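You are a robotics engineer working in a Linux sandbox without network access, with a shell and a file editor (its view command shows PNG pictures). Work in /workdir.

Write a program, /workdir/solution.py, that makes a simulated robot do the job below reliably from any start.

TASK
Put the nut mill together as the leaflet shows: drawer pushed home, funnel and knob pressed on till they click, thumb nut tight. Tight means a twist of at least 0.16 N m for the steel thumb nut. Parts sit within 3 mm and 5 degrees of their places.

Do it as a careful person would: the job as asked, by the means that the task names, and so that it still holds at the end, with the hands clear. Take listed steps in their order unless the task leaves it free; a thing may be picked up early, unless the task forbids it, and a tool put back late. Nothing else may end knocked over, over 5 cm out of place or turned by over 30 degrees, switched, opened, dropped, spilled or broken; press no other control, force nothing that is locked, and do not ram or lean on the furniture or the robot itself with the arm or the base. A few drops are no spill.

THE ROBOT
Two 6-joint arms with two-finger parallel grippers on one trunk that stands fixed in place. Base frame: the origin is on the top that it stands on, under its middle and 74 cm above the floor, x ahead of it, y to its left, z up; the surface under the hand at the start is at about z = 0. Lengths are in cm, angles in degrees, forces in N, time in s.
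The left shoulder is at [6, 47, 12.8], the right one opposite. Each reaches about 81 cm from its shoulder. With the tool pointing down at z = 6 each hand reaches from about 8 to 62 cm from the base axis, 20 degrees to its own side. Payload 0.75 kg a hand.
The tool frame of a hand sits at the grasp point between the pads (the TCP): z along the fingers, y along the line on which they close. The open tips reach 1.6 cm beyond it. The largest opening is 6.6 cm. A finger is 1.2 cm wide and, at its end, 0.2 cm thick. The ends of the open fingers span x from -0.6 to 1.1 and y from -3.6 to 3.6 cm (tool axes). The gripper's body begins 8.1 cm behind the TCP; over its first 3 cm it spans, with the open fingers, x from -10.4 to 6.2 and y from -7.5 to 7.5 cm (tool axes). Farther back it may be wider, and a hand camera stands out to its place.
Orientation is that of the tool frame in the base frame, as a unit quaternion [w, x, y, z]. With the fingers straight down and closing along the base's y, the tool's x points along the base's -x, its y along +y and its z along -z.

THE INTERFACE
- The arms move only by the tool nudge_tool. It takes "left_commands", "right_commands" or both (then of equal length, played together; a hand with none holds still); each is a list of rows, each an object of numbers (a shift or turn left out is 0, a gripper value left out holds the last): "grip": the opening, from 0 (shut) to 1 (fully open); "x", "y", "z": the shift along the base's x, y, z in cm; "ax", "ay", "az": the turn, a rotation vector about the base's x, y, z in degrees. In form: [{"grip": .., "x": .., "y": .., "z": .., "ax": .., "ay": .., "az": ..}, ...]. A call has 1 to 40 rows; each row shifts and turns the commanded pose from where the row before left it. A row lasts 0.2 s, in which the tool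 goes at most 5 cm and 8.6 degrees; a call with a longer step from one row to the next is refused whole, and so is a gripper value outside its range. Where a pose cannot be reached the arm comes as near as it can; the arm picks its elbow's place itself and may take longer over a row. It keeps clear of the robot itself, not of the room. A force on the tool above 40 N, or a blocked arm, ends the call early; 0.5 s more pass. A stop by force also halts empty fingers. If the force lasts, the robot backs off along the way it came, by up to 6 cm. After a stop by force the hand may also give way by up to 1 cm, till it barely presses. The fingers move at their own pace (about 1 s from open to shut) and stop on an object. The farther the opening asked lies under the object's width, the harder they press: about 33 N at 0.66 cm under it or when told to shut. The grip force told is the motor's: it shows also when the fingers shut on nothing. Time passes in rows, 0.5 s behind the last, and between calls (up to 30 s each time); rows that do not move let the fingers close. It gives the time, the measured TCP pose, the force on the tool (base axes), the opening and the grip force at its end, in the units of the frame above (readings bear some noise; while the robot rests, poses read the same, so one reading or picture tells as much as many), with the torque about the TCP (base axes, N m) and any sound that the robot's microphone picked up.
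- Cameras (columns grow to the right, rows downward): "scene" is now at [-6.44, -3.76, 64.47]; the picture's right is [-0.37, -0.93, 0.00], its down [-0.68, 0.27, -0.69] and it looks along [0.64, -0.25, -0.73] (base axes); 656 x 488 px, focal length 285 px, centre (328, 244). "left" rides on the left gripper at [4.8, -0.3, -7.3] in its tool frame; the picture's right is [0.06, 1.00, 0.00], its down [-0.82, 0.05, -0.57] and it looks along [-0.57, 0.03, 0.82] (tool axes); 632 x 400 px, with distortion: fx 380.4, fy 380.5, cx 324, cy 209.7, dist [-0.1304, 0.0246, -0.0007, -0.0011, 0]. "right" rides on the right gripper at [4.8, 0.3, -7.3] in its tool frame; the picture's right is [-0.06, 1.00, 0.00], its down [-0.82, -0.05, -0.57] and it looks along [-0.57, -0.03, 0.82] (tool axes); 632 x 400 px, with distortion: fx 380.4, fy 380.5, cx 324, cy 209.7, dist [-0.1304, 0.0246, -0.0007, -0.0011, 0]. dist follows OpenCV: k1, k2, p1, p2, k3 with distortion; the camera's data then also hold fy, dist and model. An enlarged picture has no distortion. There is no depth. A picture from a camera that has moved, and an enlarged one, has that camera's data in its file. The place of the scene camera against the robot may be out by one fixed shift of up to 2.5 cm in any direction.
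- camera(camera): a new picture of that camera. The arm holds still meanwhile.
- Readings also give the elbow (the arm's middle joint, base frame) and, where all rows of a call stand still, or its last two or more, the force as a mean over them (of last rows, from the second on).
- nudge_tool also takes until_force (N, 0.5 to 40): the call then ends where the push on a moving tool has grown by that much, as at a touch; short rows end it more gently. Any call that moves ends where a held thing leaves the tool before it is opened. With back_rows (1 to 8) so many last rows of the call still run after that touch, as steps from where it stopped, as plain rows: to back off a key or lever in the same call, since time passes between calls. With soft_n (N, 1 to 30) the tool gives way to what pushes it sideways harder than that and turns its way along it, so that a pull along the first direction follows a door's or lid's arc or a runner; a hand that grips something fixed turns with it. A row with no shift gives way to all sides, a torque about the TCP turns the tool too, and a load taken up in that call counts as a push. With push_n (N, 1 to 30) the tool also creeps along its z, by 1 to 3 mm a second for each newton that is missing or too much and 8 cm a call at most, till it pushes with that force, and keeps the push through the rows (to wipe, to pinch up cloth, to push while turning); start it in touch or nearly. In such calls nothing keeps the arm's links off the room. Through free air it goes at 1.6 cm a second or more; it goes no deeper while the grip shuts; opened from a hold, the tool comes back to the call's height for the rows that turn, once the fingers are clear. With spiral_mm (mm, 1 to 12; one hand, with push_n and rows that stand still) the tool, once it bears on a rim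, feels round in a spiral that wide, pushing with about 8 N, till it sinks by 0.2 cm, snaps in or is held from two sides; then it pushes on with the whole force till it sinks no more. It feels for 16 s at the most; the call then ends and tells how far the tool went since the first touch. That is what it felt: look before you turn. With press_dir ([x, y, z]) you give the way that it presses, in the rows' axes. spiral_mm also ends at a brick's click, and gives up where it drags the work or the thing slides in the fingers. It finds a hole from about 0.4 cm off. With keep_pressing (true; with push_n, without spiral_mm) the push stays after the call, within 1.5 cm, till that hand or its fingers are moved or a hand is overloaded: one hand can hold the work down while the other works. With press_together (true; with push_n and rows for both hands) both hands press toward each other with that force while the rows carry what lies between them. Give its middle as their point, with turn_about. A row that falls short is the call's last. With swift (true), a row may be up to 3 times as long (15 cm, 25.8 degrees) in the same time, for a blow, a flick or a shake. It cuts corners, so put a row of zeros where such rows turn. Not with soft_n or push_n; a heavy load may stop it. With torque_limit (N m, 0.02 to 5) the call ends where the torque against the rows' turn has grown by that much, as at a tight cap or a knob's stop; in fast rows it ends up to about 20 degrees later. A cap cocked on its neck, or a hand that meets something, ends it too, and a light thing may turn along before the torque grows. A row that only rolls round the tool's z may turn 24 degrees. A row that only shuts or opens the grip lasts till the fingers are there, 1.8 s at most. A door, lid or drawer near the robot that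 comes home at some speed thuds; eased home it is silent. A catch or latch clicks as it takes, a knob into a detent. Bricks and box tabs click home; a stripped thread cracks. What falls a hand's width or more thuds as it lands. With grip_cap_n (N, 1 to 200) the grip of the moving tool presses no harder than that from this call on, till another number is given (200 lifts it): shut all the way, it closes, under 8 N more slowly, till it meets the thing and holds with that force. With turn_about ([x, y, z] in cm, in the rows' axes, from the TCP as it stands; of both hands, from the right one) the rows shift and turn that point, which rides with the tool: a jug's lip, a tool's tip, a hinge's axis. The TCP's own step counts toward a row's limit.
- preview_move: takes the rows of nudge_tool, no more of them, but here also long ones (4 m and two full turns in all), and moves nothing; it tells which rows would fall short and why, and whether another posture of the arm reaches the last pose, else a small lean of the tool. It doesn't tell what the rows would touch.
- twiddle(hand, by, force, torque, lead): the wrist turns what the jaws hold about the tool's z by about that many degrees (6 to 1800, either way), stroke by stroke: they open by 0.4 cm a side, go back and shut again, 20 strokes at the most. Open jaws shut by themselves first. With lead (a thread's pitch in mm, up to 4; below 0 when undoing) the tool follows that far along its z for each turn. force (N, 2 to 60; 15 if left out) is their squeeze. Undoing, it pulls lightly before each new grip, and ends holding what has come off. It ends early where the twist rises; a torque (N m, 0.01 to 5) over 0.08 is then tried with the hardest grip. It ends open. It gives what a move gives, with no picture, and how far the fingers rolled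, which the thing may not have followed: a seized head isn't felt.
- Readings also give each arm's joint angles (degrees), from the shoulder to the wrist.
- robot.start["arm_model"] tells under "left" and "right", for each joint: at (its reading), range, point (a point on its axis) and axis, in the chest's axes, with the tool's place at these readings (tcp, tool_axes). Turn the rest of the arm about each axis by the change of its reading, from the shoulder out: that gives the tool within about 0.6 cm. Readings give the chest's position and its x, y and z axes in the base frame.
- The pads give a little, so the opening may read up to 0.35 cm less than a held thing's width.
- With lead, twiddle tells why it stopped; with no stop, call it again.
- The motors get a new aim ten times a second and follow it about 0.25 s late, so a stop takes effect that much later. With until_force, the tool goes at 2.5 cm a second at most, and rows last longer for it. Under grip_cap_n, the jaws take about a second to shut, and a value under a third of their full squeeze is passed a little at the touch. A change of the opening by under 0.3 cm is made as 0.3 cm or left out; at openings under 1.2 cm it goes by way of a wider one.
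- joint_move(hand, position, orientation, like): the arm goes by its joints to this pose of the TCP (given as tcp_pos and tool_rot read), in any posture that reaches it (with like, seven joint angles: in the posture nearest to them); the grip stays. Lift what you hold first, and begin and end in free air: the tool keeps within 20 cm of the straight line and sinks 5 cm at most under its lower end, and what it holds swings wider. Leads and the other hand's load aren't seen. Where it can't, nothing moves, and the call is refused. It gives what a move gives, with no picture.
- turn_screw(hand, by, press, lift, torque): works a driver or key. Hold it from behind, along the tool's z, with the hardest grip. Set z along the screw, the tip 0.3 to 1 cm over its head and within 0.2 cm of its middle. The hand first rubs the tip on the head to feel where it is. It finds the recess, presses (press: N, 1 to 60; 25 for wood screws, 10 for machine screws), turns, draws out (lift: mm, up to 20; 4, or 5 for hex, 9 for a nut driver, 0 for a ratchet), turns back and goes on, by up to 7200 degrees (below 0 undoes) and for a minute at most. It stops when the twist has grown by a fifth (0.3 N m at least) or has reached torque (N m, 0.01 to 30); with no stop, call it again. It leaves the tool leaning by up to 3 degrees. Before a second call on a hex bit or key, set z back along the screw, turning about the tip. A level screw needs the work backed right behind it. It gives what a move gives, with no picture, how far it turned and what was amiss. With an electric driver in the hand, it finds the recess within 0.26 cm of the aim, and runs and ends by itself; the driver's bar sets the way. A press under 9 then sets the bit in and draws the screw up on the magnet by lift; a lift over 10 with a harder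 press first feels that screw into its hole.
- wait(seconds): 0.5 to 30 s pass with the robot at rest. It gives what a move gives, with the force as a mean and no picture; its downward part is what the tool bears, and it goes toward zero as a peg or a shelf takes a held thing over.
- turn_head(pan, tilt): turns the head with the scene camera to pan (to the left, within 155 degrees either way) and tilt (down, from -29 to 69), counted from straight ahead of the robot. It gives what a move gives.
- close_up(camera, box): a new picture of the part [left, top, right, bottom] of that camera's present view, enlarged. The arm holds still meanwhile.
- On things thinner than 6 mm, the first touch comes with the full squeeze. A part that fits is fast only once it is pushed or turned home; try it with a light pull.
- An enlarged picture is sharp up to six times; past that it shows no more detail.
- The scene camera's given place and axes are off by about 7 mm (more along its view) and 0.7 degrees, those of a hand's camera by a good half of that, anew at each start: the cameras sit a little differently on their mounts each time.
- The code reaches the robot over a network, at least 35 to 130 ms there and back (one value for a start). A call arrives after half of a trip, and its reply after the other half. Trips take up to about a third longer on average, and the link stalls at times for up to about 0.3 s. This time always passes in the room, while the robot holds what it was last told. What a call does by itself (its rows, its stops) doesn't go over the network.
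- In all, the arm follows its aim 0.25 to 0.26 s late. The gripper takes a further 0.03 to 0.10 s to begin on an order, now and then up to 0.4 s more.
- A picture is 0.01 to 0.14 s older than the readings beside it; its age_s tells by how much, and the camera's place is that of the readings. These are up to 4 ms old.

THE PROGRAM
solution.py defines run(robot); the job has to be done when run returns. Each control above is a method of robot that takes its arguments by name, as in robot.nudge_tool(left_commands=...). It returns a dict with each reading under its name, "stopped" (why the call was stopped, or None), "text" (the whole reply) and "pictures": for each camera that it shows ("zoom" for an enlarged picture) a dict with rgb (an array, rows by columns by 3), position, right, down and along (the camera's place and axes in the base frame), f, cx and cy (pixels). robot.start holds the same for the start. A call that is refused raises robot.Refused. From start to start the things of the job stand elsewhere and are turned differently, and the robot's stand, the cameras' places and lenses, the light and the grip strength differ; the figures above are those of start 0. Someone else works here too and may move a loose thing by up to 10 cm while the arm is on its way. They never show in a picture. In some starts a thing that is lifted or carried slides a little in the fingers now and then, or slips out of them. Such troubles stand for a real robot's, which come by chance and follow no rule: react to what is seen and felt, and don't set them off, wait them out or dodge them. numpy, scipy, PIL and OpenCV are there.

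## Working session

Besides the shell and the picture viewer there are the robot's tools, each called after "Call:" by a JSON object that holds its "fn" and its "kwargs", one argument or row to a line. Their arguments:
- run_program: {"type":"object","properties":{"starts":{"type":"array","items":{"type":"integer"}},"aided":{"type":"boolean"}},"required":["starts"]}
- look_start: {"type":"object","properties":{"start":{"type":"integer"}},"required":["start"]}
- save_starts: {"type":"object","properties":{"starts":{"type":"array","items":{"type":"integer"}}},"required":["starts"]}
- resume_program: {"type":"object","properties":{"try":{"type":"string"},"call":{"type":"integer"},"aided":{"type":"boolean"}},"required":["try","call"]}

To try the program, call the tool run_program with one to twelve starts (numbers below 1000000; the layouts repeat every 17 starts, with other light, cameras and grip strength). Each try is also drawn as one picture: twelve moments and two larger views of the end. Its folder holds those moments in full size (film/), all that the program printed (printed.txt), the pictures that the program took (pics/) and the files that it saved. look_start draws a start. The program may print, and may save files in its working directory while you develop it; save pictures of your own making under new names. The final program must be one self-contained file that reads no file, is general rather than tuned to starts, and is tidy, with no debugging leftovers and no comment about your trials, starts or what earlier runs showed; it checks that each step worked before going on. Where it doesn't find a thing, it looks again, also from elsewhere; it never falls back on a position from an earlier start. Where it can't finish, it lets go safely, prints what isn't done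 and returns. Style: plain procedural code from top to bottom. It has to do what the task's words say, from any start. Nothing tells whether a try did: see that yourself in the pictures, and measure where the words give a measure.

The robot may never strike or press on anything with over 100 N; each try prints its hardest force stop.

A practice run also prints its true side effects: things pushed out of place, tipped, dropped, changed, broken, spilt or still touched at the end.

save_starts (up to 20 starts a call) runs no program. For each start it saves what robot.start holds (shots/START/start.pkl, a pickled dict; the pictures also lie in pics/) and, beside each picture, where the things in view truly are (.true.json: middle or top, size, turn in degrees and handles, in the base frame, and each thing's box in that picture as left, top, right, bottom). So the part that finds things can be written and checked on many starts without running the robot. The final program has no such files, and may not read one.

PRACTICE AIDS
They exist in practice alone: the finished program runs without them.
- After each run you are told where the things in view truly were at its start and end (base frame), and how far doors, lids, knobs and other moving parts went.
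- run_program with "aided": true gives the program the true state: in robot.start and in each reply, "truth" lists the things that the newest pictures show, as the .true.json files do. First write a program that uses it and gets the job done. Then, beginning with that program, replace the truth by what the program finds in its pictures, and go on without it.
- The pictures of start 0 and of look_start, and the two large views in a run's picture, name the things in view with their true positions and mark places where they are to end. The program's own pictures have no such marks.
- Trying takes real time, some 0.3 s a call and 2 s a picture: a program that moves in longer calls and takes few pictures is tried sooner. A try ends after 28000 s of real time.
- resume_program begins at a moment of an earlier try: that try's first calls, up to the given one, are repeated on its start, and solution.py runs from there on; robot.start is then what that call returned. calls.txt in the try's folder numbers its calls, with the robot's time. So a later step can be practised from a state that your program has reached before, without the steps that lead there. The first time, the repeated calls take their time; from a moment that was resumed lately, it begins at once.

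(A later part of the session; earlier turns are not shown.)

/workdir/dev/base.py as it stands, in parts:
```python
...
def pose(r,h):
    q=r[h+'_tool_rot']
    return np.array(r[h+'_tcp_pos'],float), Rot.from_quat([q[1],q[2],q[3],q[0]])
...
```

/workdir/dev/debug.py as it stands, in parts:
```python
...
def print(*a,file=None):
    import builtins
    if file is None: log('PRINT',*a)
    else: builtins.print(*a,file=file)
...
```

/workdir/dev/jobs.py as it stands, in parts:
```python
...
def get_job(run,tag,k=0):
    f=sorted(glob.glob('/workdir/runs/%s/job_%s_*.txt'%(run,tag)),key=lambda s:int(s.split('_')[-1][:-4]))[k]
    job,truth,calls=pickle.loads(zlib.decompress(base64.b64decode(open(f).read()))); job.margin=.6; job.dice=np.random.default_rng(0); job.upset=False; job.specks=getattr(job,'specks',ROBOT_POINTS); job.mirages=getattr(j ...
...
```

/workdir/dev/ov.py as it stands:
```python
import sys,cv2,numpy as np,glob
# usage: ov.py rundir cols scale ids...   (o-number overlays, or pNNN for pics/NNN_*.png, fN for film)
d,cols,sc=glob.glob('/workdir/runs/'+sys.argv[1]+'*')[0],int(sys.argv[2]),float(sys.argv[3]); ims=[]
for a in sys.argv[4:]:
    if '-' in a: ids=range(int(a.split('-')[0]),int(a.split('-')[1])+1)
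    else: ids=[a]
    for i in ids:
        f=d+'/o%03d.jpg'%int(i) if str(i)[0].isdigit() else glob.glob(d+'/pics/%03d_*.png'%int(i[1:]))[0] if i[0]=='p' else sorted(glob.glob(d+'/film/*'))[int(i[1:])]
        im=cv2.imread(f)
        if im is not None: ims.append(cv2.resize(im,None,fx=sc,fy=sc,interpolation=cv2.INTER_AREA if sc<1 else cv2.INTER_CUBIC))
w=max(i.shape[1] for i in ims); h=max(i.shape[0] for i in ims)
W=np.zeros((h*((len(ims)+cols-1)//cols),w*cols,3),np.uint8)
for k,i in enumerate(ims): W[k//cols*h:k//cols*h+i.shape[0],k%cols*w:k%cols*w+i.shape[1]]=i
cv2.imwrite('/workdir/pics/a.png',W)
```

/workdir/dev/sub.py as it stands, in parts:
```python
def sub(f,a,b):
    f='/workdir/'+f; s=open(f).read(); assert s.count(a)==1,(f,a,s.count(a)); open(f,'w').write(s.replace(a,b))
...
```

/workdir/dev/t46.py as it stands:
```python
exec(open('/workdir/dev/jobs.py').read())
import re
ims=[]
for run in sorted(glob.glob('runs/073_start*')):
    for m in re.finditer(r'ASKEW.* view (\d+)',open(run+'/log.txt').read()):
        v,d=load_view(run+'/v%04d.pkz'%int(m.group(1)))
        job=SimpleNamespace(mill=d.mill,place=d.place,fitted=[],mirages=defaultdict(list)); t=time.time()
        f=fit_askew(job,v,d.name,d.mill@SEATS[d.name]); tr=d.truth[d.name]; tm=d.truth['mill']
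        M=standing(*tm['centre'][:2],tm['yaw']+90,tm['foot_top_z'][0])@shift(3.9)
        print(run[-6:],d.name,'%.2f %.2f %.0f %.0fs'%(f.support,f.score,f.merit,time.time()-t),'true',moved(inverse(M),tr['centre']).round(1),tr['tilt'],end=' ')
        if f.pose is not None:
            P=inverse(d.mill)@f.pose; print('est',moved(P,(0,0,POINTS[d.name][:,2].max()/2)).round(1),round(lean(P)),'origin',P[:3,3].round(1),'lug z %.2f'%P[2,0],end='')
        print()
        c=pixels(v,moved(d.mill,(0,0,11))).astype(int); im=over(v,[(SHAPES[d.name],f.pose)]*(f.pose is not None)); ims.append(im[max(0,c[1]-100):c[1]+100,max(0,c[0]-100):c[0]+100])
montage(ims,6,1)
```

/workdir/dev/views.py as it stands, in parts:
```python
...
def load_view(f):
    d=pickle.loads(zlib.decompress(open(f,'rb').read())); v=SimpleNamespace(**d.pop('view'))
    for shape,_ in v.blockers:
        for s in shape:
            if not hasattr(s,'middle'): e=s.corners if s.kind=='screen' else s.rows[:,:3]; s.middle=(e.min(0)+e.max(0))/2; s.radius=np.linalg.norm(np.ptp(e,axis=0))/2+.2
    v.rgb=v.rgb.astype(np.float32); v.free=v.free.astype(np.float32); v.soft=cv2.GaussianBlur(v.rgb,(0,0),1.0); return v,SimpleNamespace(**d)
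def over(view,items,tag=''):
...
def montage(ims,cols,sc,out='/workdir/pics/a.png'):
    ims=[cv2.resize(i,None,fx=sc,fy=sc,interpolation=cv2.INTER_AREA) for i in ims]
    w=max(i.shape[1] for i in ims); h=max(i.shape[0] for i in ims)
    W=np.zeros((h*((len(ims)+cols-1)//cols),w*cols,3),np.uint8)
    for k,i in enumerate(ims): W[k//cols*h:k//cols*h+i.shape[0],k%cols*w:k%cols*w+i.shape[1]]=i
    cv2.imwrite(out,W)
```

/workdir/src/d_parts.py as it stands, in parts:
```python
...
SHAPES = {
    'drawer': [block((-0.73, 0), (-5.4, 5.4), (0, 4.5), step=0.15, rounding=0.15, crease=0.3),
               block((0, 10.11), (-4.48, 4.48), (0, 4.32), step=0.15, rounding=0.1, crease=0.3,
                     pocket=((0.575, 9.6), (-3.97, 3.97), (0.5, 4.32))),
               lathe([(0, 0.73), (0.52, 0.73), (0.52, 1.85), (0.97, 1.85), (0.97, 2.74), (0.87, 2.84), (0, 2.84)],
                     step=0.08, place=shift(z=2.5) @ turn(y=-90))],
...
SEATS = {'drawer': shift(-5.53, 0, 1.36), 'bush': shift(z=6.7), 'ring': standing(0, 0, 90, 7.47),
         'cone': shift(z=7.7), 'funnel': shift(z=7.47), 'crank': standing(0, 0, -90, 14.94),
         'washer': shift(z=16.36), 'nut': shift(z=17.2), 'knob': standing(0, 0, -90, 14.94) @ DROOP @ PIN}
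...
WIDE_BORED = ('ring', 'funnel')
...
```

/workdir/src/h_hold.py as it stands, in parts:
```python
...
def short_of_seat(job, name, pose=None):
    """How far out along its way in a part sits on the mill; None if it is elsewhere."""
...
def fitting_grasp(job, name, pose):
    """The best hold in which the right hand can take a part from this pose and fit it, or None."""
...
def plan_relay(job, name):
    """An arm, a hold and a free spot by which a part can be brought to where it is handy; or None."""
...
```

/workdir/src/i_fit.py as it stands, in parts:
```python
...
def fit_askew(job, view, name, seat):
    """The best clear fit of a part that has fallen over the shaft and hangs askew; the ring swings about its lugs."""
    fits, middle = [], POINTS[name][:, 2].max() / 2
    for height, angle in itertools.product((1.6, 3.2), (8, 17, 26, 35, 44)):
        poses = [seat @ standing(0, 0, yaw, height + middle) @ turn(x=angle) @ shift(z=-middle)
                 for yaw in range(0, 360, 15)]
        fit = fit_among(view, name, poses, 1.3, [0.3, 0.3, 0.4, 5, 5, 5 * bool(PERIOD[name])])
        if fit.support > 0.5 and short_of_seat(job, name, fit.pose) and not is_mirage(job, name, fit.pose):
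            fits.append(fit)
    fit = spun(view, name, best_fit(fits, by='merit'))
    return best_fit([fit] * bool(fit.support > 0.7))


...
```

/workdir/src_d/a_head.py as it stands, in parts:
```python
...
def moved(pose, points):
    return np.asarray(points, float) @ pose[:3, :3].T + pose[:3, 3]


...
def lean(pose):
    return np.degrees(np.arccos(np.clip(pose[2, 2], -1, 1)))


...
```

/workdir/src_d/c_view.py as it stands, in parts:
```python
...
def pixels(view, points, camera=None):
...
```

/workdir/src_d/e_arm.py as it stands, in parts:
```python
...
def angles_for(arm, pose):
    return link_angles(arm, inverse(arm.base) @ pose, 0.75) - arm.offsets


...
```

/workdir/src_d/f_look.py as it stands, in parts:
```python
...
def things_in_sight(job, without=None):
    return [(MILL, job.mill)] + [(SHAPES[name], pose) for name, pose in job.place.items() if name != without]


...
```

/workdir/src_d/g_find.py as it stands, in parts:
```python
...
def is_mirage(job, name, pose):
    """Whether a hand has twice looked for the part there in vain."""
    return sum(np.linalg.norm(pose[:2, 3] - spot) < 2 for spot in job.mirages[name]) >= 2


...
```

View /workdir/pics/a.png

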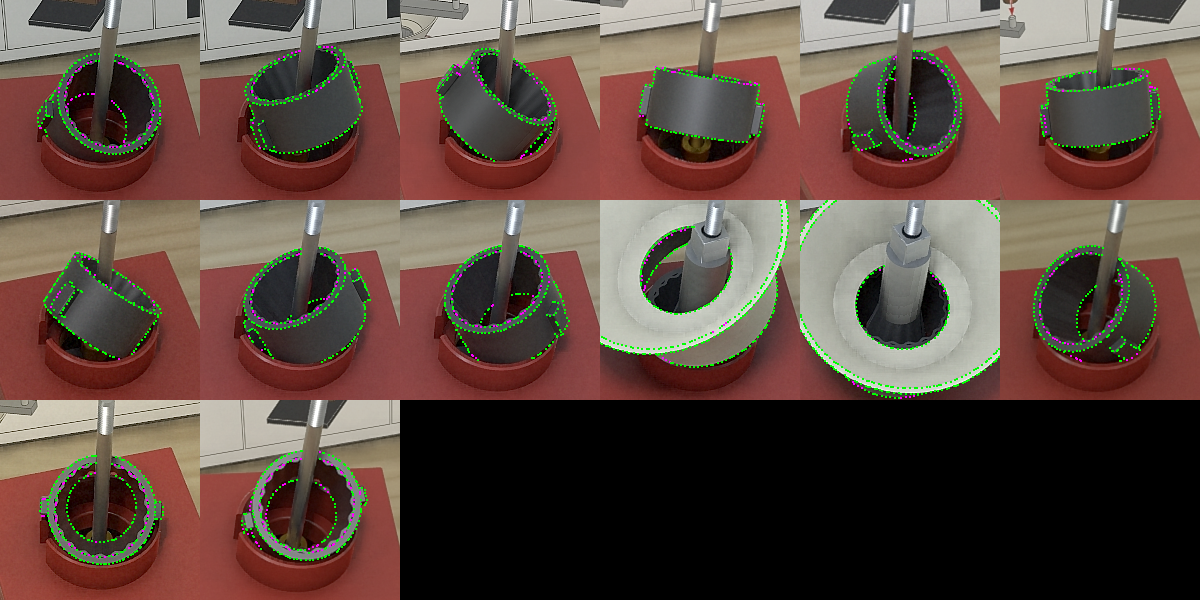

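```bash
cd /workdir; cat > dev/t47.py <<'E'
exec(open('/workdir/dev/jobs.py').read())
import re,random
files=[]
for run in sorted(glob.glob('runs/073_start*')+glob.glob('runs/06[0-2]_start*')):
    if not glob.glob(run+'/v*.pkz'): continue
    for m in re.finditer(r'\[(\d+)\] SEAT (bush|cone)',open(run+'/log.txt').read()): files.append((run,int(m.group(1)),{'bush':'ring','cone':'funnel'}[m.group(2)]))
print(len(files)); random.seed(1); random.shuffle(files); out=[]
_bf=best_fit
for run,n,name in files[:60]:
    try: v,d=load_view(run+'/v%04d.pkz'%n)
    except FileNotFoundError: continue
    job=SimpleNamespace(mill=d.mill,place=d.place,fitted=[],mirages=defaultdict(list)); v.blockers=things_in_sight(job,without=name)
    top=[0]
    def spun(view,nm,fit,_s=globals().setdefault('_spun',spun)):
        f=_s(view,nm,fit); top[0]=f.support; return f
    f=fit_askew(job,v,name,d.mill@SEATS[name]); out.append((name,round(float(top[0]),2),f.pose is not None))
for name in WIDE_BORED: print(name,sorted(o[1] for o in out if o[0]==name),sum(o[2] for o in out if o[0]==name))
E
cat > dev/t48.py <<'E'
exec(open('/workdir/dev/jobs.py').read())
import re
for run in sorted(glob.glob('runs/073_start*')):
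    for m in re.finditer(r'ASKEW ring.* view (\d+)',open(run+'/log.txt').read()):
        v,d=load_view(run+'/v%04d.pkz'%int(m.group(1)))
        job=get_job(run[5:],'ring',-1); job.upset=True; job.right.held=None; job.right.failed=[]
        f=fit_askew(job,v,'ring',job.mill@SEATS['ring']); job.place['ring']=f.pose; t=time.time()
        g=fitting_grasp(job,'ring',f.pose)
        print(run[-6:],round(lean(f.pose)),'way',round(np.degrees(np.arctan2(f.pose[1,2],f.pose[0,2]))),'fit',None if g is None else (np.round(angles_for(job.right,f.pose@g.pose)),round((f.pose@g.pose)[2,1],2)),end=' ')
        if g is None:
            p=plan_relay(job,'ring'); print('relay',None if p is None else (p[0].hand,round(lean(f.pose@p[1].pose)),round((f.pose@p[1].pose)[2,1],2),round(lean(p[1].pose))),end='')
        print(' %.0fs'%(time.time()-t))
E
export OMP_NUM_THREADS=1 OPENBLAS_NUM_THREADS=1; (python3 dev/t47.py > /tmp/t47.txt 2>&1 &) ; python3 dev/t48.py; sleep 100; cat /tmp/t47.txt
```

```text
start0 23 way -162 fit (array([ 47.,   4., 109., -12.,  50.,   0.]), np.float64(-0.22))  0s
start0 30 way 37 fit None relay ('right', 164, np.float64(0.13), 165) 1s
start1 35 way -84 fit (array([ 29.,   7., 110.,  40.,  56., -70.]), np.float64(0.15))  0s
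start2 45 way -24 fit None relay ('right', 148, np.float64(-0.31), 165) 1s
start3 45 way -142 fit None relay None 0s
start4 36 way 1 fit None relay ('right', 156, np.float64(0.3), 165) 1s
start5 45 way -62 fit (array([ 26.,  15., 103.,  48.,  71.,  63.]), np.float64(0.07))  0s
start6 28 way 61 fit (array([ 52.,  28.,  75.,  -6., 106.,  -4.]), np.float64(-0.02))  0s
start6 23 way 75 fit (array([ 54.,  24.,  81., -10.,  99.,   9.]), np.float64(-0.18))  0s
start7 41 way 102 fit (array([ 60.,  28.,  81., -26., 103., -68.]), np.float64(0.34))  0s
start8 42 way 165 fit None relay ('right', 159, np.float64(-0.33), 150) 1s
start9 35 way 163 fit (array([ 55.,   5., 112., -39.,  59., -58.]), np.float64(-0.27))  0s
27
ring [0.56, 0.57, 0.57, 0.57, 0.58, 0.58, 0.59, 0.59, 0.59, 0.6, 0.61, 0.61, 0.61, 0.61, 0.62, 0.63, 0.63, 0.64] 0
funnel [0.0, 0.0, 0.0, 0.0, 0.0, 0.0, 0.0, 0.0, 0.51] 0
```

```bash
cd /workdir; awk -F'[][]' '$2>=295 && $2<=312' runs/073_start5/log.txt | cut -c1-140 | grep -v "^\[...\]  " | head -40; python3 dev/ov.py 073_start5 3 0.66 41-46
```

```text
[295] spot scene 295 cpu 0 [] missing [] o 38
[295] clutter 2978 o 39
[295] EXP lies ring true [ 0.  -0.  10.6] tilt 1 | est (array([ 0. , -0. , 10.6]), 1)
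[295] ===== ring t 525.7 828
[295] take right ring cost 0.0 [47. 15. 89.  1. 75.  7.]
[297] fit_near ring 0.72 622 -0.01 0.03 -0.05 -1.57 o 40
[297] PRINT Trying again: the ring needs another hold.
[297] ===== ring t 538.4 838
[297] take right ring cost 0.0 [47. 15. 90.  1. 75. 43.]
[299] fit_near ring 0.73 612 0.01 0.01 0.01 -0.67 o 41
[299] PRINT Trying again: the ring needs another hold.
[299] ===== ring t 542.1 844
[299] take right ring cost 0.0 [ 47.  15.  89.   1.  75. -36.]
[301] fit_near ring 0.75 610 -0.01 0.00 0.00 0.77 o 42
[301] PRINT Trying again: the ring needs another hold.
[301] ===== ring t 547.2 852
[301] take right ring cost 0.0 [ 47.  15.  90.   1.  75. -76.]
[303] fit_near ring 0.69 585 0.02 0.00 -0.03 9.37 o 43
[303] PRINT Trying again: the ring needs another hold.
[303] ===== ring t 551.0 858
[303] take right ring cost 0.0 [47. 15. 90.  1. 75. 84.]
[305] fit_near ring 0.71 618 -0.02 0.02 0.05 0.03 o 44
```

View /workdir/pics/a.png

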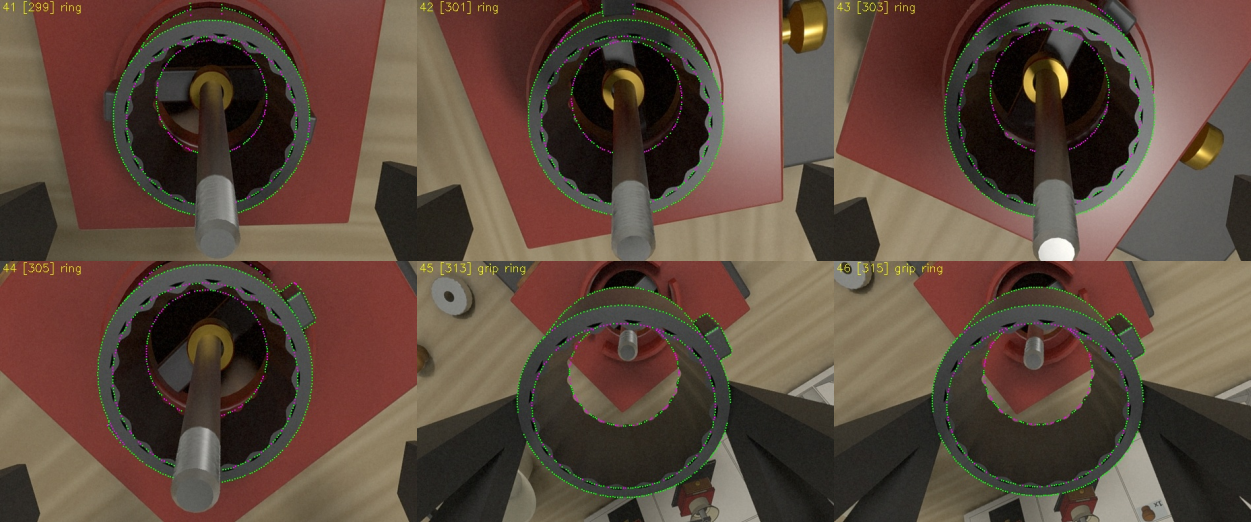

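```bash
cd /workdir; python3 - <<'E'
exec(open('dev/sub.py').read())
sub('src/i_fit.py',"""        if fit.support > 0.5 and short_of_seat(job, name, fit.pose) and not is_mirage(job, name, fit.pose):
""","""        perched = fit.support > 0.5 and (short_of_seat(job, name, fit.pose) or 0) > 0.3
        if perched and not is_mirage(job, name, fit.pose):
""")
E
export OMP_NUM_THREADS=1 OPENBLAS_NUM_THREADS=1; python3 dev/t47.py; python3 dev/t46.py | awk '{printf "%s %s | ",$2,$3}'; dev/mk.sh debug hooks e25
```

```text
27
ring [0.56, 0.57, 0.57, 0.57, 0.58, 0.58, 0.59, 0.59, 0.59, 0.6, 0.61, 0.61, 0.61, 0.61, 0.62, 0.63, 0.63, 0.64] 0
funnel [0.0, 0.0, 0.0, 0.0, 0.0, 0.0, 0.0, 0.0, 0.51] 0
ring 0.74 | ring 0.87 | ring 0.84 | ring 0.87 | ring 0.82 | ring 0.87 | ring 0.87 | ring 0.85 | ring 0.84 | funnel 0.93 | funnel 0.96 | ring 0.78 | ring 0.84 | ring 0.73 | 2630 solution.py
```

Call:
{"fn": "run_program", "kwargs": {
  "starts": [10,11,12,13,14,15,16,2],
  "aided": true
}}

```text
start 10: the program ran to its end; ended at 826 s after 484 calls; force stops 0; side effects: none; picture: runs/074_start10/film.png
truly, at the start (base frame, cm): red mill body middle [31.4, -18.1, 9.2], turned -91.0 degrees; wooden mill drawer middle [21.8, 6.5, 2.3], turned -27.0 degrees; toothed ring middle [42.6, 14.2, 1.5], turned 177.0 degrees; grinding cone middle [37.3, -5.0, 4.3], turned 0.0 degrees; iron crank middle [46.8, -47.4, 1.1], turned -71.0 degrees; black washer middle [21.7, -50.0, 0.4], turned 48.0 degrees; cream feed funnel middle [44.7, -33.3, 3.2], turned 90.0 degrees; wooden crank knob middle [27.5, -43.2, 1.6], turned 78.0 degrees; steel thumb nut middle [33.1, -34.7, 0.8], turned -26.0 degrees; long sleeve middle [46.0, 46.5, 5.6], turned 90.0 degrees;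 steel spout middle [38.7, 42.7, 2.0], turned 90.0 degrees; hopper middle [44.5, 33.0, 3.9], turned 90.0 degrees; long sleeve middle [46.0, 64.5, 5.6], turned 90.0 degrees; peg board middle [46.0, 55.5, 1.5], turned -90.0 degrees; leaflet middle [61.8, 55.5, 13.3], turned -90.0 degrees; green portion slide middle [29.5, 35.3, 1.6], turned 0.0 degrees
truly, at the end (base frame, cm): red mill body middle [31.4, -18.1, 9.2], turned -91.0 degrees; wooden mill drawer middle [33.3, -18.1, 3.7], turned -91.0 degrees; toothed ring middle [35.3, -18.2, 9.0], turned -90.0 degrees; brass bush middle [35.3, -18.2, 7.2], turned -61.0 degrees; grinding cone middle [35.3, -18.2, 12.0], turned 5.0 degrees; iron crank middle [46.8, -47.4, 1.1], turned -71.0 degrees; black washer middle [21.7, -50.0, 0.4], turned 48.0 degrees; cream feed funnel middle [35.3, -18.2, 10.7], turned 178.0 degrees; wooden crank knob middle [27.5, -43.2, 1.6], turned 78.0 degrees; steel thumb nut middle [33.1, -34.7, 0.8], turned -26.0 degrees; long sleeve middle [46.0, 46.5, 5.6], turned 90.0 degrees; steel spout middle [38.7, 42.7, 2.0], turned 90.0 degrees; filler base middle [27.5, 55.5, 8.7], turned -90.0 degrees; green portion slide middle [29.5, 35.3, 1.6], turned 0.0 degrees; hopper middle [44.5, 33.0, 3.9], turned 90.0 degrees; peg board middle [46.0, 55.5, 1.5], turned -90.0 degrees
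: raise Enough()
                                                  ^^^^^^^^^^^^^^
<run_path>.Enough

start 11: the program ran to its end; ended at 969 s after 551 calls; force stops 0; side effects: none; picture: runs/074_start11/film.png
truly, at the start (base frame, cm): red mill body middle [31.3, -10.2, 9.2], turned -77.0 degrees; wooden mill drawer middle [20.3, 9.6, 2.3], turned -99.0 degrees; toothed ring middle [46.9, 9.3, 1.5], turned -10.0 degrees; brass bush middle [47.0, -10.2, 0.5], turned -85.0 degrees; grinding cone middle [39.4, 9.3, 4.3], turned 45.0 degrees; iron crank middle [29.1, -31.7, 1.1], turned 28.0 degrees; black washer middle [25.1, -40.5, 0.4], turned -119.0 degrees; cream feed funnel middle [44.4, -31.0, 3.2], turned 91.0 degrees; wooden crank knob middle [18.5, -29.9, 1.6], turned -22.0 degrees; steel thumb nut middle [44.5, -42.3, 0.8], turned -38.0 degrees; leaflet middle [61.9, -17.0, 13.3], turned -90.0 degrees; green hopper lid middle [29.5, 23.0, 1.6], turned 90.0 degrees; hopper middle [44.5, 33.0, 3.9], turned 90.0 degrees; green portion slide middle [29.5, 35.3, 1.6], turned 0.0 degrees
truly, at the end (base frame, cm): red mill body middle [31.3, -10.2, 9.2], turned -77.0 degrees; wooden mill drawer middle [33.3, -9.8, 3.7], turned -77.0 degrees; toothed ring middle [35.1, -9.3, 9.0], turned -76.0 degrees; brass bush middle [35.1, -9.4, 7.2], turned -71.0 degrees; grinding cone middle [35.2, -9.4, 12.0], turned -74.0 degrees; iron crank middle [29.1, -31.7, 1.1], turned 28.0 degrees; black washer middle [25.1, -40.5, 0.4], turned -119.0 degrees; cream feed funnel middle [35.2, -9.3, 10.7], turned 131.0 degrees; wooden crank knob middle [18.5, -29.9, 1.6], turned -22.0 degrees; steel thumb nut middle [44.5, -42.3, 0.8], turned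 -38.0 degrees; long sleeve middle [46.0, 46.5, 5.6], turned 90.0 degrees; steel spout middle [38.7, 42.7, 2.0], turned 90.0 degrees; filler base middle [27.5, 55.5, 8.7], turned -90.0 degrees; green portion slide middle [29.5, 35.3, 1.6], turned 0.0 degrees; hopper middle [44.5, 33.0, 3.9], turned 90.0 degrees; peg board middle [46.0, 55.5, 1.5], turned -90.0 degrees
: raise Enough()
                                                  ^^^^^^^^^^^^^^
<run_path>.Enough

start 12: the program ran to its end; ended at 1044 s after 617 calls; force stops 0; side effects: mill ring was dropped, not set down; mill bowl was dropped, not set down; picture: runs/074_start12/film.png
truly, at the start (base frame, cm): red mill body middle [33.2, -18.0, 9.2], turned -89.0 degrees; wooden mill drawer middle [21.2, 2.2, 2.3], turned -173.0 degrees; toothed ring middle [43.7, -3.0, 1.5], turned -95.0 degrees; brass bush middle [37.6, 11.1, 0.5], turned 137.0 degrees; grinding cone middle [43.9, 18.0, 4.3], turned 19.0 degrees; iron crank middle [47.7, -46.6, 1.1], turned -175.0 degrees; black washer middle [48.4, -12.9, 0.4], turned -110.0 degrees; cream feed funnel middle [42.0, -35.8, 3.2], turned 82.0 degrees; wooden crank knob middle [48.1, -22.0, 1.6], turned -130.0 degrees; steel thumb nut middle [14.0, -35.0, 0.8], turned 77.0 degrees; leaflet middle [61.9, -17.0, 13.3], turned -90.0 degrees; green hopper lid middle [29.5, 23.0, 1.6], turned 90.0 degrees; hopper middle [44.5, 33.0, 3.9], turned 90.0 degrees; green portion slide middle [29.5, 35.3, 1.6], turned 0.0 degrees
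truly, at the end (base frame, cm): red mill body middle [33.2, -18.0, 9.2], turned -89.0 degrees; wooden mill drawer middle [35.1, -18.0, 3.7], turned -89.0 degrees; toothed ring middle [37.0, -18.0, 9.0], turned 91.0 degrees; grinding cone middle [37.1, -18.0, 12.0], turned -93.0 degrees; iron crank middle [47.7, -46.6, 1.1], turned -175.0 degrees; black washer middle [9.9, 8.8, 0.4], turned -65.0 degrees; cream feed funnel middle [37.1, -18.0, 10.7], turned 28.0 degrees; wooden crank knob middle [24.6, -33.3, 1.6], turned -69.0 degrees; steel thumb nut middle [14.0, -35.0, 0.8], turned 77.0 degrees; long sleeve middle [46.0, 46.5, 5.6], turned 90.0 degrees; steel spout middle [38.7, 42.7, 2.0], turned 90.0 degrees; filler base middle [27.5, 55.5, 8.7], turned -90.0 degrees; green portion slide middle [29.5, 35.3, 1.6], turned 0.0 degrees; hopper middle [44.5, 33.0, 3.9], turned 90.0 degrees; long sleeve middle [46.0, 64.5, 5.6], turned 90.0 degrees; peg board middle [46.0, 55.5, 1.5], turned -90.0 degrees
: raise Enough()
                                                  ^^^^^^^^^^^^^^
<run_path>.Enough

start 13: the program ran to its end; ended at 649 s after 369 calls; force stops 0; side effects: none; picture: runs/074_start13/film.png
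truly, at the start (base frame, cm): red mill body middle [32.1, -17.0, 9.2], turned -90.0 degrees; wooden mill drawer middle [31.1, -1.7, 2.3], turned -84.0 degrees; toothed ring middle [44.0, -3.7, 1.5], turned -84.0 degrees; brass bush middle [18.6, 3.1, 0.5], turned -56.0 degrees; grinding cone middle [25.5, 9.2, 4.3], turned -131.0 degrees; iron crank middle [26.0, -36.7, 1.1], turned 138.0 degrees; black washer middle [13.3, -10.0, 0.4], turned -127.0 degrees; cream feed funnel middle [42.1, -35.1, 3.2], turned 2.0 degrees; wooden crank knob middle [7.0, -20.0, 1.6], turned 151.0 degrees; steel thumb nut middle [47.3, -21.8, 0.8], turned 125.0 degrees; green hopper lid middle [29.5, 23.0, 1.6], turned 90.0 degrees; leaflet middle [61.8, -18.7, 13.3], turned -91.0 degrees; hopper middle [44.5, 33.0, 3.9], turned 90.0 degrees; green portion slide middle [29.5, 35.3, 1.6], turned 0.0 degrees
truly, at the end (base frame, cm): red mill body middle [32.1, -17.0, 9.2], turned -90.0 degrees; wooden mill drawer middle [34.0, -17.1, 3.7], turned -90.0 degrees; toothed ring middle [35.8, -16.8, 10.4], turned -70.0 degrees; brass bush middle [36.0, -17.0, 7.2], turned -93.0 degrees; grinding cone middle [25.5, 9.2, 4.3], turned -131.0 degrees; iron crank middle [26.0, -36.7, 1.1], turned 138.0 degrees; black washer middle [13.3, -10.0, 0.4], turned -127.0 degrees; cream feed funnel middle [42.1, -35.1, 3.2], turned 2.0 degrees; wooden crank knob middle [7.0, -20.0, 1.6], turned 151.0 degrees; steel thumb nut middle [14.6, -2.9, 0.8], turned -170.0 degrees; long sleeve middle [46.0, 46.5, 5.6], turned 90.0 degrees; steel spout middle [38.7, 42.7, 2.0], turned 90.0 degrees; filler base middle [27.5, 55.5, 8.7], turned -90.0 degrees; green portion slide middle [29.5, 35.3, 1.6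], turned 0.0 degrees; hopper middle [44.5, 33.0, 3.9], turned 90.0 degrees; long sleeve middle [46.0, 64.5, 5.6], turned 90.0 degrees
                                                                   ^^^^^^^^^^^^^^
<run_path>.Enough

start 14: the program ran to its end; ended at 527 s after 303 calls; force stops 0; side effects: none; picture: runs/074_start14/film.png
truly, at the start (base frame, cm): red mill body middle [32.9, -17.8, 9.2], turned -88.0 degrees; wooden mill drawer middle [18.2, 1.3, 2.3], turned -115.0 degrees; toothed ring middle [45.5, 4.0, 1.5], turned -32.0 degrees; brass bush middle [47.4, -11.9, 0.5], turned 103.0 degrees; grinding cone middle [41.2, 12.0, 4.3], turned -20.0 degrees; iron crank middle [11.9, -17.3, 1.1], turned -76.0 degrees; black washer middle [47.9, -17.6, 0.4], turned 35.0 degrees; cream feed funnel middle [38.6, -39.1, 3.2], turned 100.0 degrees; wooden crank knob middle [23.5, -51.2, 1.6], turned 80.0 degrees; steel thumb nut middle [27.9, -37.3, 0.8], turned -135.0 degrees; green hopper lid middle [29.5, 23.0, 1.6], turned 90.0 degrees; hopper middle [44.5, 33.0, 3.9], turned 90.0 degrees; leaflet middle [61.9, -17.0, 13.3], turned -90.0 degrees; green portion slide middle [29.5, 35.3, 1.6], turned 0.0 degrees
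truly, at the end (base frame, cm): red mill body middle [32.9, -17.8, 9.2], turned -88.0 degrees; wooden mill drawer middle [34.9, -17.8, 3.7], turned -88.0 degrees; toothed ring middle [37.0, -17.8, 10.4], turned -69.0 degrees; brass bush middle [36.8, -17.7, 7.2], turned -20.0 degrees; grinding cone middle [41.2, 12.0, 4.3], turned -20.0 degrees; iron crank middle [33.0, 2.9, 1.1], turned 120.0 degrees; black washer middle [21.4, -32.9, 0.4], turned -70.0 degrees; cream feed funnel middle [38.6, -39.1, 3.2], turned 100.0 degrees; wooden crank knob middle [23.5, -51.2, 1.6], turned 80.0 degrees; steel thumb nut middle [27.9, -37.3, 0.8], turned -135.0 degrees; long sleeve middle [46.0, 46.5, 5.6], turned 90.0 degrees; steel spout middle [38.7, 42.7, 2.0], turned 90.0 degrees; filler base middle [27.5, 55.5, 8.7], turned -90.0 degrees; green portion slide middle [29.5, 35.3, 1.6], turned 0.0 degrees; hopper middle [44.5, 33.0, 3.9], turned 90.0 degrees; peg board middle [46.0, 55.5, 1.5], turned -90.0 degrees
                                                                   ^^^^^^^^^^^^^^
<run_path>.Enough

start 15: the program ran to its end; ended at 906 s after 585 calls; force stops 0; side effects: mill bowl was dropped, not set down; mill ring was dropped, not set down; picture: runs/074_start15/film.png
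truly, at the start (base frame, cm): red mill body middle [29.7, -17.0, 9.2], turned -90.0 degrees; wooden mill drawer middle [25.1, 1.7, 2.3], turned -118.0 degrees; toothed ring middle [45.7, -5.1, 1.5], turned 92.0 degrees; brass bush middle [41.3, 19.7, 0.5], turned -163.0 degrees; grinding cone middle [38.0, 11.8, 4.3], turned 161.0 degrees; iron crank middle [28.7, -36.7, 1.1], turned 79.0 degrees; black washer middle [46.4, -14.5, 0.4], turned -157.0 degrees; cream feed funnel middle [43.8, -33.1, 3.2], turned 94.0 degrees; wooden crank knob middle [11.5, -27.7, 1.6], turned -52.0 degrees; steel thumb nut middle [37.1, -45.0, 0.8], turned 131.0 degrees; long sleeve middle [46.0, 46.5, 5.6], turned 90.0 degrees; steel spout middle [38.7, 42.7, 2.0], turned 90.0 degrees; hopper middle [44.5, 33.0, 3.9], turned 90.0 degrees; long sleeve middle [46.0, 64.5, 5.6], turned 90.0 degrees; peg board middle [46.0, 55.5, 1.5], turned -90.0 degrees; leaflet middle [61.8, 55.5, 13.3], turned -90.0 degrees
truly, at the end (base frame, cm): red mill body middle [29.7, -17.0, 9.2], turned -90.0 degrees; wooden mill drawer middle [31.6, -17.0, 3.7], turned -90.0 degrees; toothed ring middle [33.6, -16.9, 9.0], turned 91.0 degrees; grinding cone middle [33.6, -17.0, 12.0], turned 78.0 degrees; iron crank middle [28.7, -36.7, 1.1], turned 79.0 degrees; black washer middle [11.7, -2.9, 0.4], turned -128.0 degrees; cream feed funnel middle [33.6, -16.9, 10.7], turned 131.0 degrees; wooden crank knob middle [11.5, -27.7, 1.6], turned -52.0 degrees; steel thumb nut middle [37.1, -45.0, 0.8], turned 131.0 degrees; long sleeve middle [46.0, 46.5, 5.6], turned 90.0 degrees; steel spout middle [38.7, 42.7, 2.0], turned 90.0 degrees; filler base middle [27.5, 55.5, 8.7], turned -90.0 degrees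; green portion slide middle [29.5, 35.3, 1.6], turned 0.0 degrees; hopper middle [44.5, 33.0, 3.9], turned 90.0 degrees; peg board middle [46.0, 55.5, 1.5], turned -90.0 degrees; leaflet middle [61.8, 55.5, 13.3], turned -90.0 degrees
: raise Enough()
                                                  ^^^^^^^^^^^^^^
<run_path>.Enough

start 16: the program ran to its end; ended at 909 s after 581 calls; force stops 0; side effects: mill ring was dropped, not set down; mill bowl was dropped, not set down; picture: runs/074_start16/film.png
truly, at the start (base frame, cm): red mill body middle [31.6, -17.6, 9.2], turned -87.0 degrees; wooden mill drawer middle [21.4, 6.3, 2.3], turned 69.0 degrees; toothed ring middle [33.9, 5.2, 1.5], turned -91.0 degrees; brass bush middle [41.6, 10.0, 0.5], turned 83.0 degrees; grinding cone middle [43.7, -3.6, 4.3], turned 22.0 degrees; iron crank middle [2.3, -28.6, 1.1], turned 113.0 degrees; black washer middle [21.0, -32.7, 0.4], turned 153.0 degrees; cream feed funnel middle [40.0, -39.7, 3.2], turned 159.0 degrees; wooden crank knob middle [24.7, -45.5, 1.6], turned 141.0 degrees; steel thumb nut middle [47.1, -17.6, 0.8], turned 4.0 degrees; long sleeve middle [46.0, 46.5, 5.6], turned 90.0 degrees; steel spout middle [38.7, 42.7, 2.0], turned 90.0 degrees; hopper middle [44.5, 33.0, 3.9], turned 90.0 degrees; long sleeve middle [46.0, 64.5, 5.6], turned 90.0 degrees; peg board middle [46.0, 55.5, 1.5], turned -90.0 degrees; green portion slide middle [29.5, 35.3, 1.6], turned 0.0 degrees
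truly, at the end (base frame, cm): red mill body middle [31.6, -17.6, 9.2], turned -87.0 degrees; wooden mill drawer middle [33.6, -17.4, 3.7], turned -87.0 degrees; toothed ring middle [35.5, -17.4, 9.0], turned -85.0 degrees; brass bush middle [35.5, -17.4, 7.2], turned -33.0 degrees; grinding cone middle [35.4, -17.4, 12.0], turned 4.0 degrees; iron crank middle [2.3, -28.6, 1.1], turned 113.0 degrees; black washer middle [21.0, -32.7, 0.4], turned 153.0 degrees; cream feed funnel middle [35.5, -17.4, 10.7], turned -162.0 degrees; wooden crank knob middle [24.7, -45.5, 1.6], turned 141.0 degrees; steel thumb nut middle [15.0, -3.1, 0.8], turned 65.0 degrees; long sleeve middle [46.0, 46.5, 5.6], turned 90.0 degrees; steel spout middle [38.7, 42.7, 2.0], turned 90.0 degrees; green portion slide middle [29.5, 35.3, 1.6], turned 0.0 degrees; hopper middle [44.5, 33.0, 3.9], turned 90.0 degrees; filler base middle [27.5, 55.5, 8.7], turned -90.0 degrees; green hopper lid middle [29.5, 23.0, 1.6], turned 90.0 degrees
: raise Enough()
                                                  ^^^^^^^^^^^^^^
<run_path>.Enough

start 2: the program ran to its end; ended at 856 s after 535 calls; force stops 0; side effects: none; picture: runs/074_start2/film.png
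truly, at the start (base frame, cm): red mill body middle [32.1, -16.2, 9.2], turned -93.0 degrees; wooden mill drawer middle [15.1, 4.4, 2.3], turned 177.0 degrees; toothed ring middle [38.3, 11.2, 1.5], turned 21.0 degrees; brass bush middle [46.4, -11.1, 0.5], turned 135.0 degrees; grinding cone middle [46.0, 16.8, 4.3], turned 15.0 degrees; iron crank middle [21.3, -34.1, 1.1], turned 97.0 degrees; black washer middle [35.8, -0.2, 0.4], turned -89.0 degrees; cream feed funnel middle [42.8, -37.7, 3.2], turned -164.0 degrees; wooden crank knob middle [11.5, -15.2, 1.6], turned 119.0 degrees; steel thumb nut middle [33.7, -49.4, 0.8], turned -30.0 degrees; green hopper lid middle [29.5, 23.0, 1.6], turned 90.0 degrees; hopper middle [44.5, 33.0, 3.9], turned 90.0 degrees; leaflet middle [61.4, -20.8, 13.3], turned -90.0 degrees; green portion slide middle [29.5, 35.3, 1.6], turned 0.0 degrees; steel spout middle [38.7, 42.7, 2.0], turned 90.0 degrees; long sleeve middle [46.0, 46.5, 5.6], turned 90.0 degrees
truly, at the end (base frame, cm): red mill body middle [32.1, -16.2, 9.2], turned -93.0 degrees; wooden mill drawer middle [34.0, -16.3, 3.7], turned -93.0 degrees; toothed ring middle [36.0, -16.4, 9.0], turned -93.0 degrees; brass bush middle [36.0, -16.3, 7.2], turned 166.0 degrees; grinding cone middle [36.0, -16.4, 12.0], turned -69.0 degrees; iron crank middle [21.3, -34.1, 1.1], turned 97.0 degrees; black washer middle [35.8, -0.2, 0.4], turned -89.0 degrees; cream feed funnel middle [36.0, -16.4, 10.7], turned 176.0 degrees; wooden crank knob middle [28.1, 2.5, 1.6], turned 89.0 degrees; steel thumb nut middle [33.7, -49.4, 0.8], turned -30.0 degrees; long sleeve middle [46.0, 46.5, 5.6], turned 90.0 degrees; steel spout middle [38.7, 42.7, 2.0], turned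 90.0 degrees; green portion slide middle [29.5, 35.3, 1.6], turned 0.0 degrees; hopper middle [44.5, 33.0, 3.9], turned 90.0 degrees; filler base middle [27.5, 55.5, 8.7], turned -90.0 degrees; green hopper lid middle [29.5, 23.0, 1.6], turned 90.0 degrees
: raise Enough()
                                                  ^^^^^^^^^^^^^^
<run_path>.Enough
```

```bash
cd /workdir; cp final_d.py solution.py; for i in 10 11 12 13 14 15 16 2; do echo "== $i"; grep -h "ASKEW\|EXP lies [rf]\|EXP search\|PRINT\|\] relay [rf]\|NOWAY" runs/074_start$i/log.txt | grep -v "on purpose\|job.upset" | sed 's/array//; s/PRINT Trying again://' | cut -c1-110; done
```

```text
== 10
[183] relay ring left 15.00 -3.00 -30 margin 0.6
[232] ASKEW ring 0.83 0.61 116 0.89 -0.20 1.75 -3.93 -30.78 9.46 view 232
[240] EXP lies ring true [-0.   0.2 10.7] tilt 30 | est (([ 0.2,  0.1, 10.5]), 31)
[242]  the ring needs another hold.
[244]  the ring needs another hold.
[247]  the ring needs another hold.
[249]  the ring needs another hold.
[271] ASKEW ring 0.87 0.60 106 0.77 -0.52 1.84 -56.70 21.07 150.21 view 271
[279] EXP lies ring true [-0.1 -0.1 10.5] tilt 43 | est (([ 0. , -0.1, 10.4]), 43)
[390] ASKEW funnel 0.84 0.76 271 -0.11 0.05 1.21 15.73 4.92 29.69 view 390
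[396] EXP lies funnel true [ 0.5 -0.7 11.6] tilt 16 | est (([ 0.4, -0.7, 11.8]), 16)
[425] ASKEW funnel 0.83 0.76 280 -0.12 0.04 1.18 15.27 4.51 14.53 view 425
[431] EXP lies funnel true [ 0.3 -0.8 11.6] tilt 16 | est (([ 0.2, -0.8, 11.7]), 16)
== 11
[103]  the drawer is not where it was.
[229] relay ring left 15.00 3.00 -30 margin 0.6
[286] EXP lies ring true [ 0.   0.  10.6] tilt 0 | est (([ 0. , -0. , 10.6]), 1)
[288]  the ring needs another hold.
[290]  the ring needs another hold.
[292]  the ring needs another hold.
[314] ASKEW ring 0.81 0.56 85 -0.00 0.56 1.74 34.97 -1.97 1.40 view 314
[322] EXP lies ring true [ 0.2 -0.  10.4] tilt 37 | est (([ 0.3, -0. , 10.4]), 35)
[322] relay ring right 9.00 -15.00 150 margin 0.6
[452] ASKEW funnel 0.92 0.77 318 -0.06 0.03 1.07 11.87 -10.34 -59.21 view 452
[458] EXP lies funnel true [-0.7 -0.3 11.6] tilt 15 | est (([-0.8, -0.2, 11.6]), 15)
[482] ASKEW funnel 0.85 0.77 279 -0.10 0.07 1.15 15.56 3.09 14.75 view 482
[488] EXP lies funnel true [ 0.3 -0.8 11.6] tilt 16 | est (([ 0.2, -0.8, 11.7]), 16)
== 12
[75] relay ring right 36.00 -0.00 90 margin 0.6
[108]  the washer is not in the hand.
[332] ASKEW ring 0.72 0.54 107 0.10 -0.27 1.72 -4.99 -41.91 -169.91 view 332
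[340] EXP lies ring true [-0.2 -0.1 10.3] tilt 31 | est (([-0.4,  0.2, 10.5]), 28)
[342]  the ring needs another hold.
[364] ASKEW ring 0.79 0.61 135 -0.05 -0.95 1.70 -5.87 -58.20 -160.70 view 364
[372] EXP lies ring true [-0.1 -0.1 10.4] tilt 41 | est (([-0. , -0. , 10.3]), 40)
[503]  the right arm was stopped: stopped in row 7 (right hand): the held thing left the tool; the commanded p
[510] ASKEW funnel 0.00 0.00 0 None view 510
[518] EXP lies funnel true [ -3.7 -12.9   3.2] tilt 0 | est (([ -3.8, -12.8,   3.2]), 0)
[541] ASKEW funnel 0.98 0.80 331 -0.11 0.02 1.17 -2.43 23.03 162.95 view 541
[547] EXP lies funnel true [ 0.   0.8 11.6] tilt 16 | est (([-0.1,  0.9, 11.7]), 16)
[571] ASKEW funnel 0.97 0.80 334 -0.07 0.02 1.13 -10.21 21.09 178.01 view 571
[577] EXP lies funnel true [-0.4  0.7 11.6] tilt 15 | est (([-0.4,  0.8, 11.7]), 15)
[588]  the funnel is not in the hand.
[601] EXP lies funnel true [-0.  -0.1 10.8] tilt 0 | est (([ 0. ,  0. , 10.8]), 0)
== 13
[76] relay ring right 12.00 9.00 60 margin 0.6
[96]  the right arm was stopped: stopped in row 9 (right hand): the held thing left the tool; the commanded po
[267] ASKEW ring 0.82 0.58 103 -0.66 -0.01 1.50 3.79 33.56 -1.97 view 267
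[275] EXP lies ring true [ 0.   0.2 10.3] tilt 34 | est (([ 0.1,  0.2, 10.2]), 34)
[275] relay ring right 15.00 9.00 120 margin 0.6
[322] ASKEW ring 0.76 0.49 69 0.82 1.09 1.99 27.32 -26.11 41.64 view 322
[330] EXP lies ring true [-0.2  0.2 10.4] tilt 36 | est (([-0.3,  0.5, 10.7]), 37)
[332]  the ring is not where it was.
[338] ASKEW ring 0.74 0.50 69 0.82 1.07 1.97 30.03 -22.08 27.07 view 338
[346] EXP lies ring true [-0.2  0.2 10.4] tilt 36 | est (([-0.2,  0.5, 10.6]), 37)
[348]  the ring is not where it was.
[354] ASKEW ring 0.00 0.00 0 None view 354
[369] EXP lies ring true [-0.2  0.2 10.4] tilt 36 | est None
[369] EXP search ['ring']
== 14
[242] relay ring left 12.00 -12.00 90 margin 0.6
[288] ASKEW ring 0.00 0.00 0 None view 288
[303] EXP lies ring true [ 0.2 -0.1 10.4] tilt 35 | est None
[303] EXP search ['ring']
== 15
[68] relay ring right 12.00 9.00 90 margin 0.6
[264] ASKEW ring 0.91 0.69 80 0.32 0.47 1.71 45.45 -7.61 -26.94 view 264
[272] EXP lies ring true [ 0.1  0.1 10.6] tilt 45 | est (([ 0.5, -0.1, 10.2]), 46)
[295] ASKEW ring 0.95 0.67 90 0.15 0.92 1.83 43.75 -2.82 -9.83 view 295
[303] EXP lies ring true [ 0.   0.1 10.4] tilt 42 | est (([ 0.1, -0. , 10.4]), 44)
[303] relay ring right 9.00 -15.00 -150 margin 0.6
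[476] ASKEW funnel 0.88 0.79 261 -0.02 -0.02 1.28 17.64 8.10 59.71 view 476
[482] EXP lies funnel true [ 0.8 -0.6 11.7] tilt 18 | est (([ 0.8, -0.6, 11.8]), 19)
[511] ASKEW funnel 0.84 0.79 323 -0.05 0.02 1.12 16.19 -1.06 -30.27 view 511
[517] EXP lies funnel true [-0.3 -0.8 11.6] tilt 16 | est (([-0.3, -0.8, 11.7]), 16)
== 16
[271] relay ring left 24.00 3.00 90 margin 0.6
[318] ASKEW ring 0.88 0.63 103 0.56 0.23 1.59 13.87 -30.56 4.49 view 318
[326] EXP lies ring true [ 0.1 -0.1 10.3] tilt 33 | est (([ 0.1, -0.2, 10.3]), 34)
[348] ASKEW ring 0.87 0.62 96 0.83 0.07 1.77 61.25 2.82 -148.37 view 348
[356] EXP lies ring true [-0.  -0.1 10.5] tilt 44 | est (([ 0.2, -0.2, 10.3]), 44)
[476] ASKEW funnel 0.93 0.77 273 -0.01 0.03 1.27 12.02 17.60 134.33 view 476
[482] EXP lies funnel true [ 0.7  0.6 11.7] tilt 17 | est (([ 0.8,  0.5, 11.8]), 17)
[508] ASKEW funnel 0.91 0.75 291 -0.06 0.01 1.18 14.77 -9.20 -59.48 view 508
[514] EXP lies funnel true [-0.8 -0.5 11.7] tilt 17 | est (([-0.9, -0.4, 11.7]), 17)
== 2
[199] relay ring left 15.00 3.00 0 margin 0.6
[245] ASKEW ring 0.84 0.65 127 -1.02 -0.20 1.45 8.42 27.73 16.78 view 245
[253] EXP lies ring true [ 0.  -0.2 10.6] tilt 28 | est (([ 0.3, -0.3, 10.2]), 29)
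[253] relay ring right 9.00 -15.00 150 margin 0.6
[297] ASKEW ring 0.75 0.57 112 -0.26 -0.32 1.53 -24.18 -29.01 -174.13 view 297
[305] EXP lies ring true [-0.2  0.2 10.4] tilt 25 | est (([-0.2,  0.1, 10.4]), 24)
[307]  the ring needs another hold.
[309]  the ring needs another hold.
[447] ASKEW funnel 0.98 0.82 353 -0.06 0.03 1.15 10.39 -13.74 -73.84 view 447
[453] EXP lies funnel true [-0.9  0.1 11.6] tilt 16 | est (([-1. ,  0. , 11.7]), 16)
[478] ASKEW funnel 0.84 0.74 274 -0.10 0.07 1.15 15.32 1.93 14.92 view 478
[484] EXP lies funnel true [ 0.2 -0.8 11.6] tilt 15 | est (([ 0.1, -0.8, 11.7]), 15)
```

```bash
cd /workdir; grep -h "fit_near ring" runs/074_start13/log.txt | tail -2; cat > dev/t49.py <<'E'
exec(open('/workdir/dev/jobs.py').read())
ims=[]
for run,n in (('13',322),('14',288)):
    v,d=load_view('runs/074_start%s/v%04d.pkz'%(run,n)); job=SimpleNamespace(mill=d.mill,place=d.place,fitted=[],mirages=defaultdict(list))
    top=[]
    def spun(view,nm,fit,_s=globals().setdefault('_spun',spun)):
        f=_s(view,nm,fit); top[:]=[fit,f]; return f
    fit_askew(job,v,'ring',d.mill@SEATS['ring']); f=top[1]; print([(round(x.support,2),round(x.score,2),round(x.merit),round(lean(x.pose))) for x in top],d.truth['ring'])
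    c=pixels(v,moved(d.mill,(0,0,11))).astype(int)
    for it in ([],[(SHAPES['ring'],f.pose)]): ims.append(cv2.resize(over(v,it)[max(0,c[1]-100):c[1]+100,max(0,c[0]-100):c[0]+100],(316,316)))
for n in (332,348):
    v,d=load_view('runs/074_start13/v%04d.pkz'%n); ims.append(cv2.resize(over(v,[(SHAPES['ring'],d.pose)])[:,116:516],(316,316)))
montage(ims,3,1)
E
export OMP_NUM_THREADS=1 OPENBLAS_NUM_THREADS=1; python3 dev/t49.py
```

```text
[332] fit_near ring 0.44 617 -0.53 0.04 0.05 0.43 o 51
[348] fit_near ring 0.31 641 -0.48 -0.13 0.33 2.00 o 57
[(np.float64(0.7), np.float64(0.5), 68, 37), (np.float64(0.76), np.float64(0.49), 69, 37)] {'name': 'toothed ring', 'centre': [35.8, -16.8, 10.4], 'size': [6.5, 5.5, 3.0], 'yaw': -70.0, 'tilt': 36, 'foot_top_z': [6.7, 14.1]}
[(np.float64(0.67), np.float64(0.51), 107, 32), (np.float64(0.68), np.float64(0.55), 118, 32)] {'name': 'toothed ring', 'centre': [37.0, -17.8, 10.4], 'size': [6.5, 5.5, 3.0], 'yaw': -69.0, 'tilt': 35, 'foot_top_z': [6.8, 14.1]}
```

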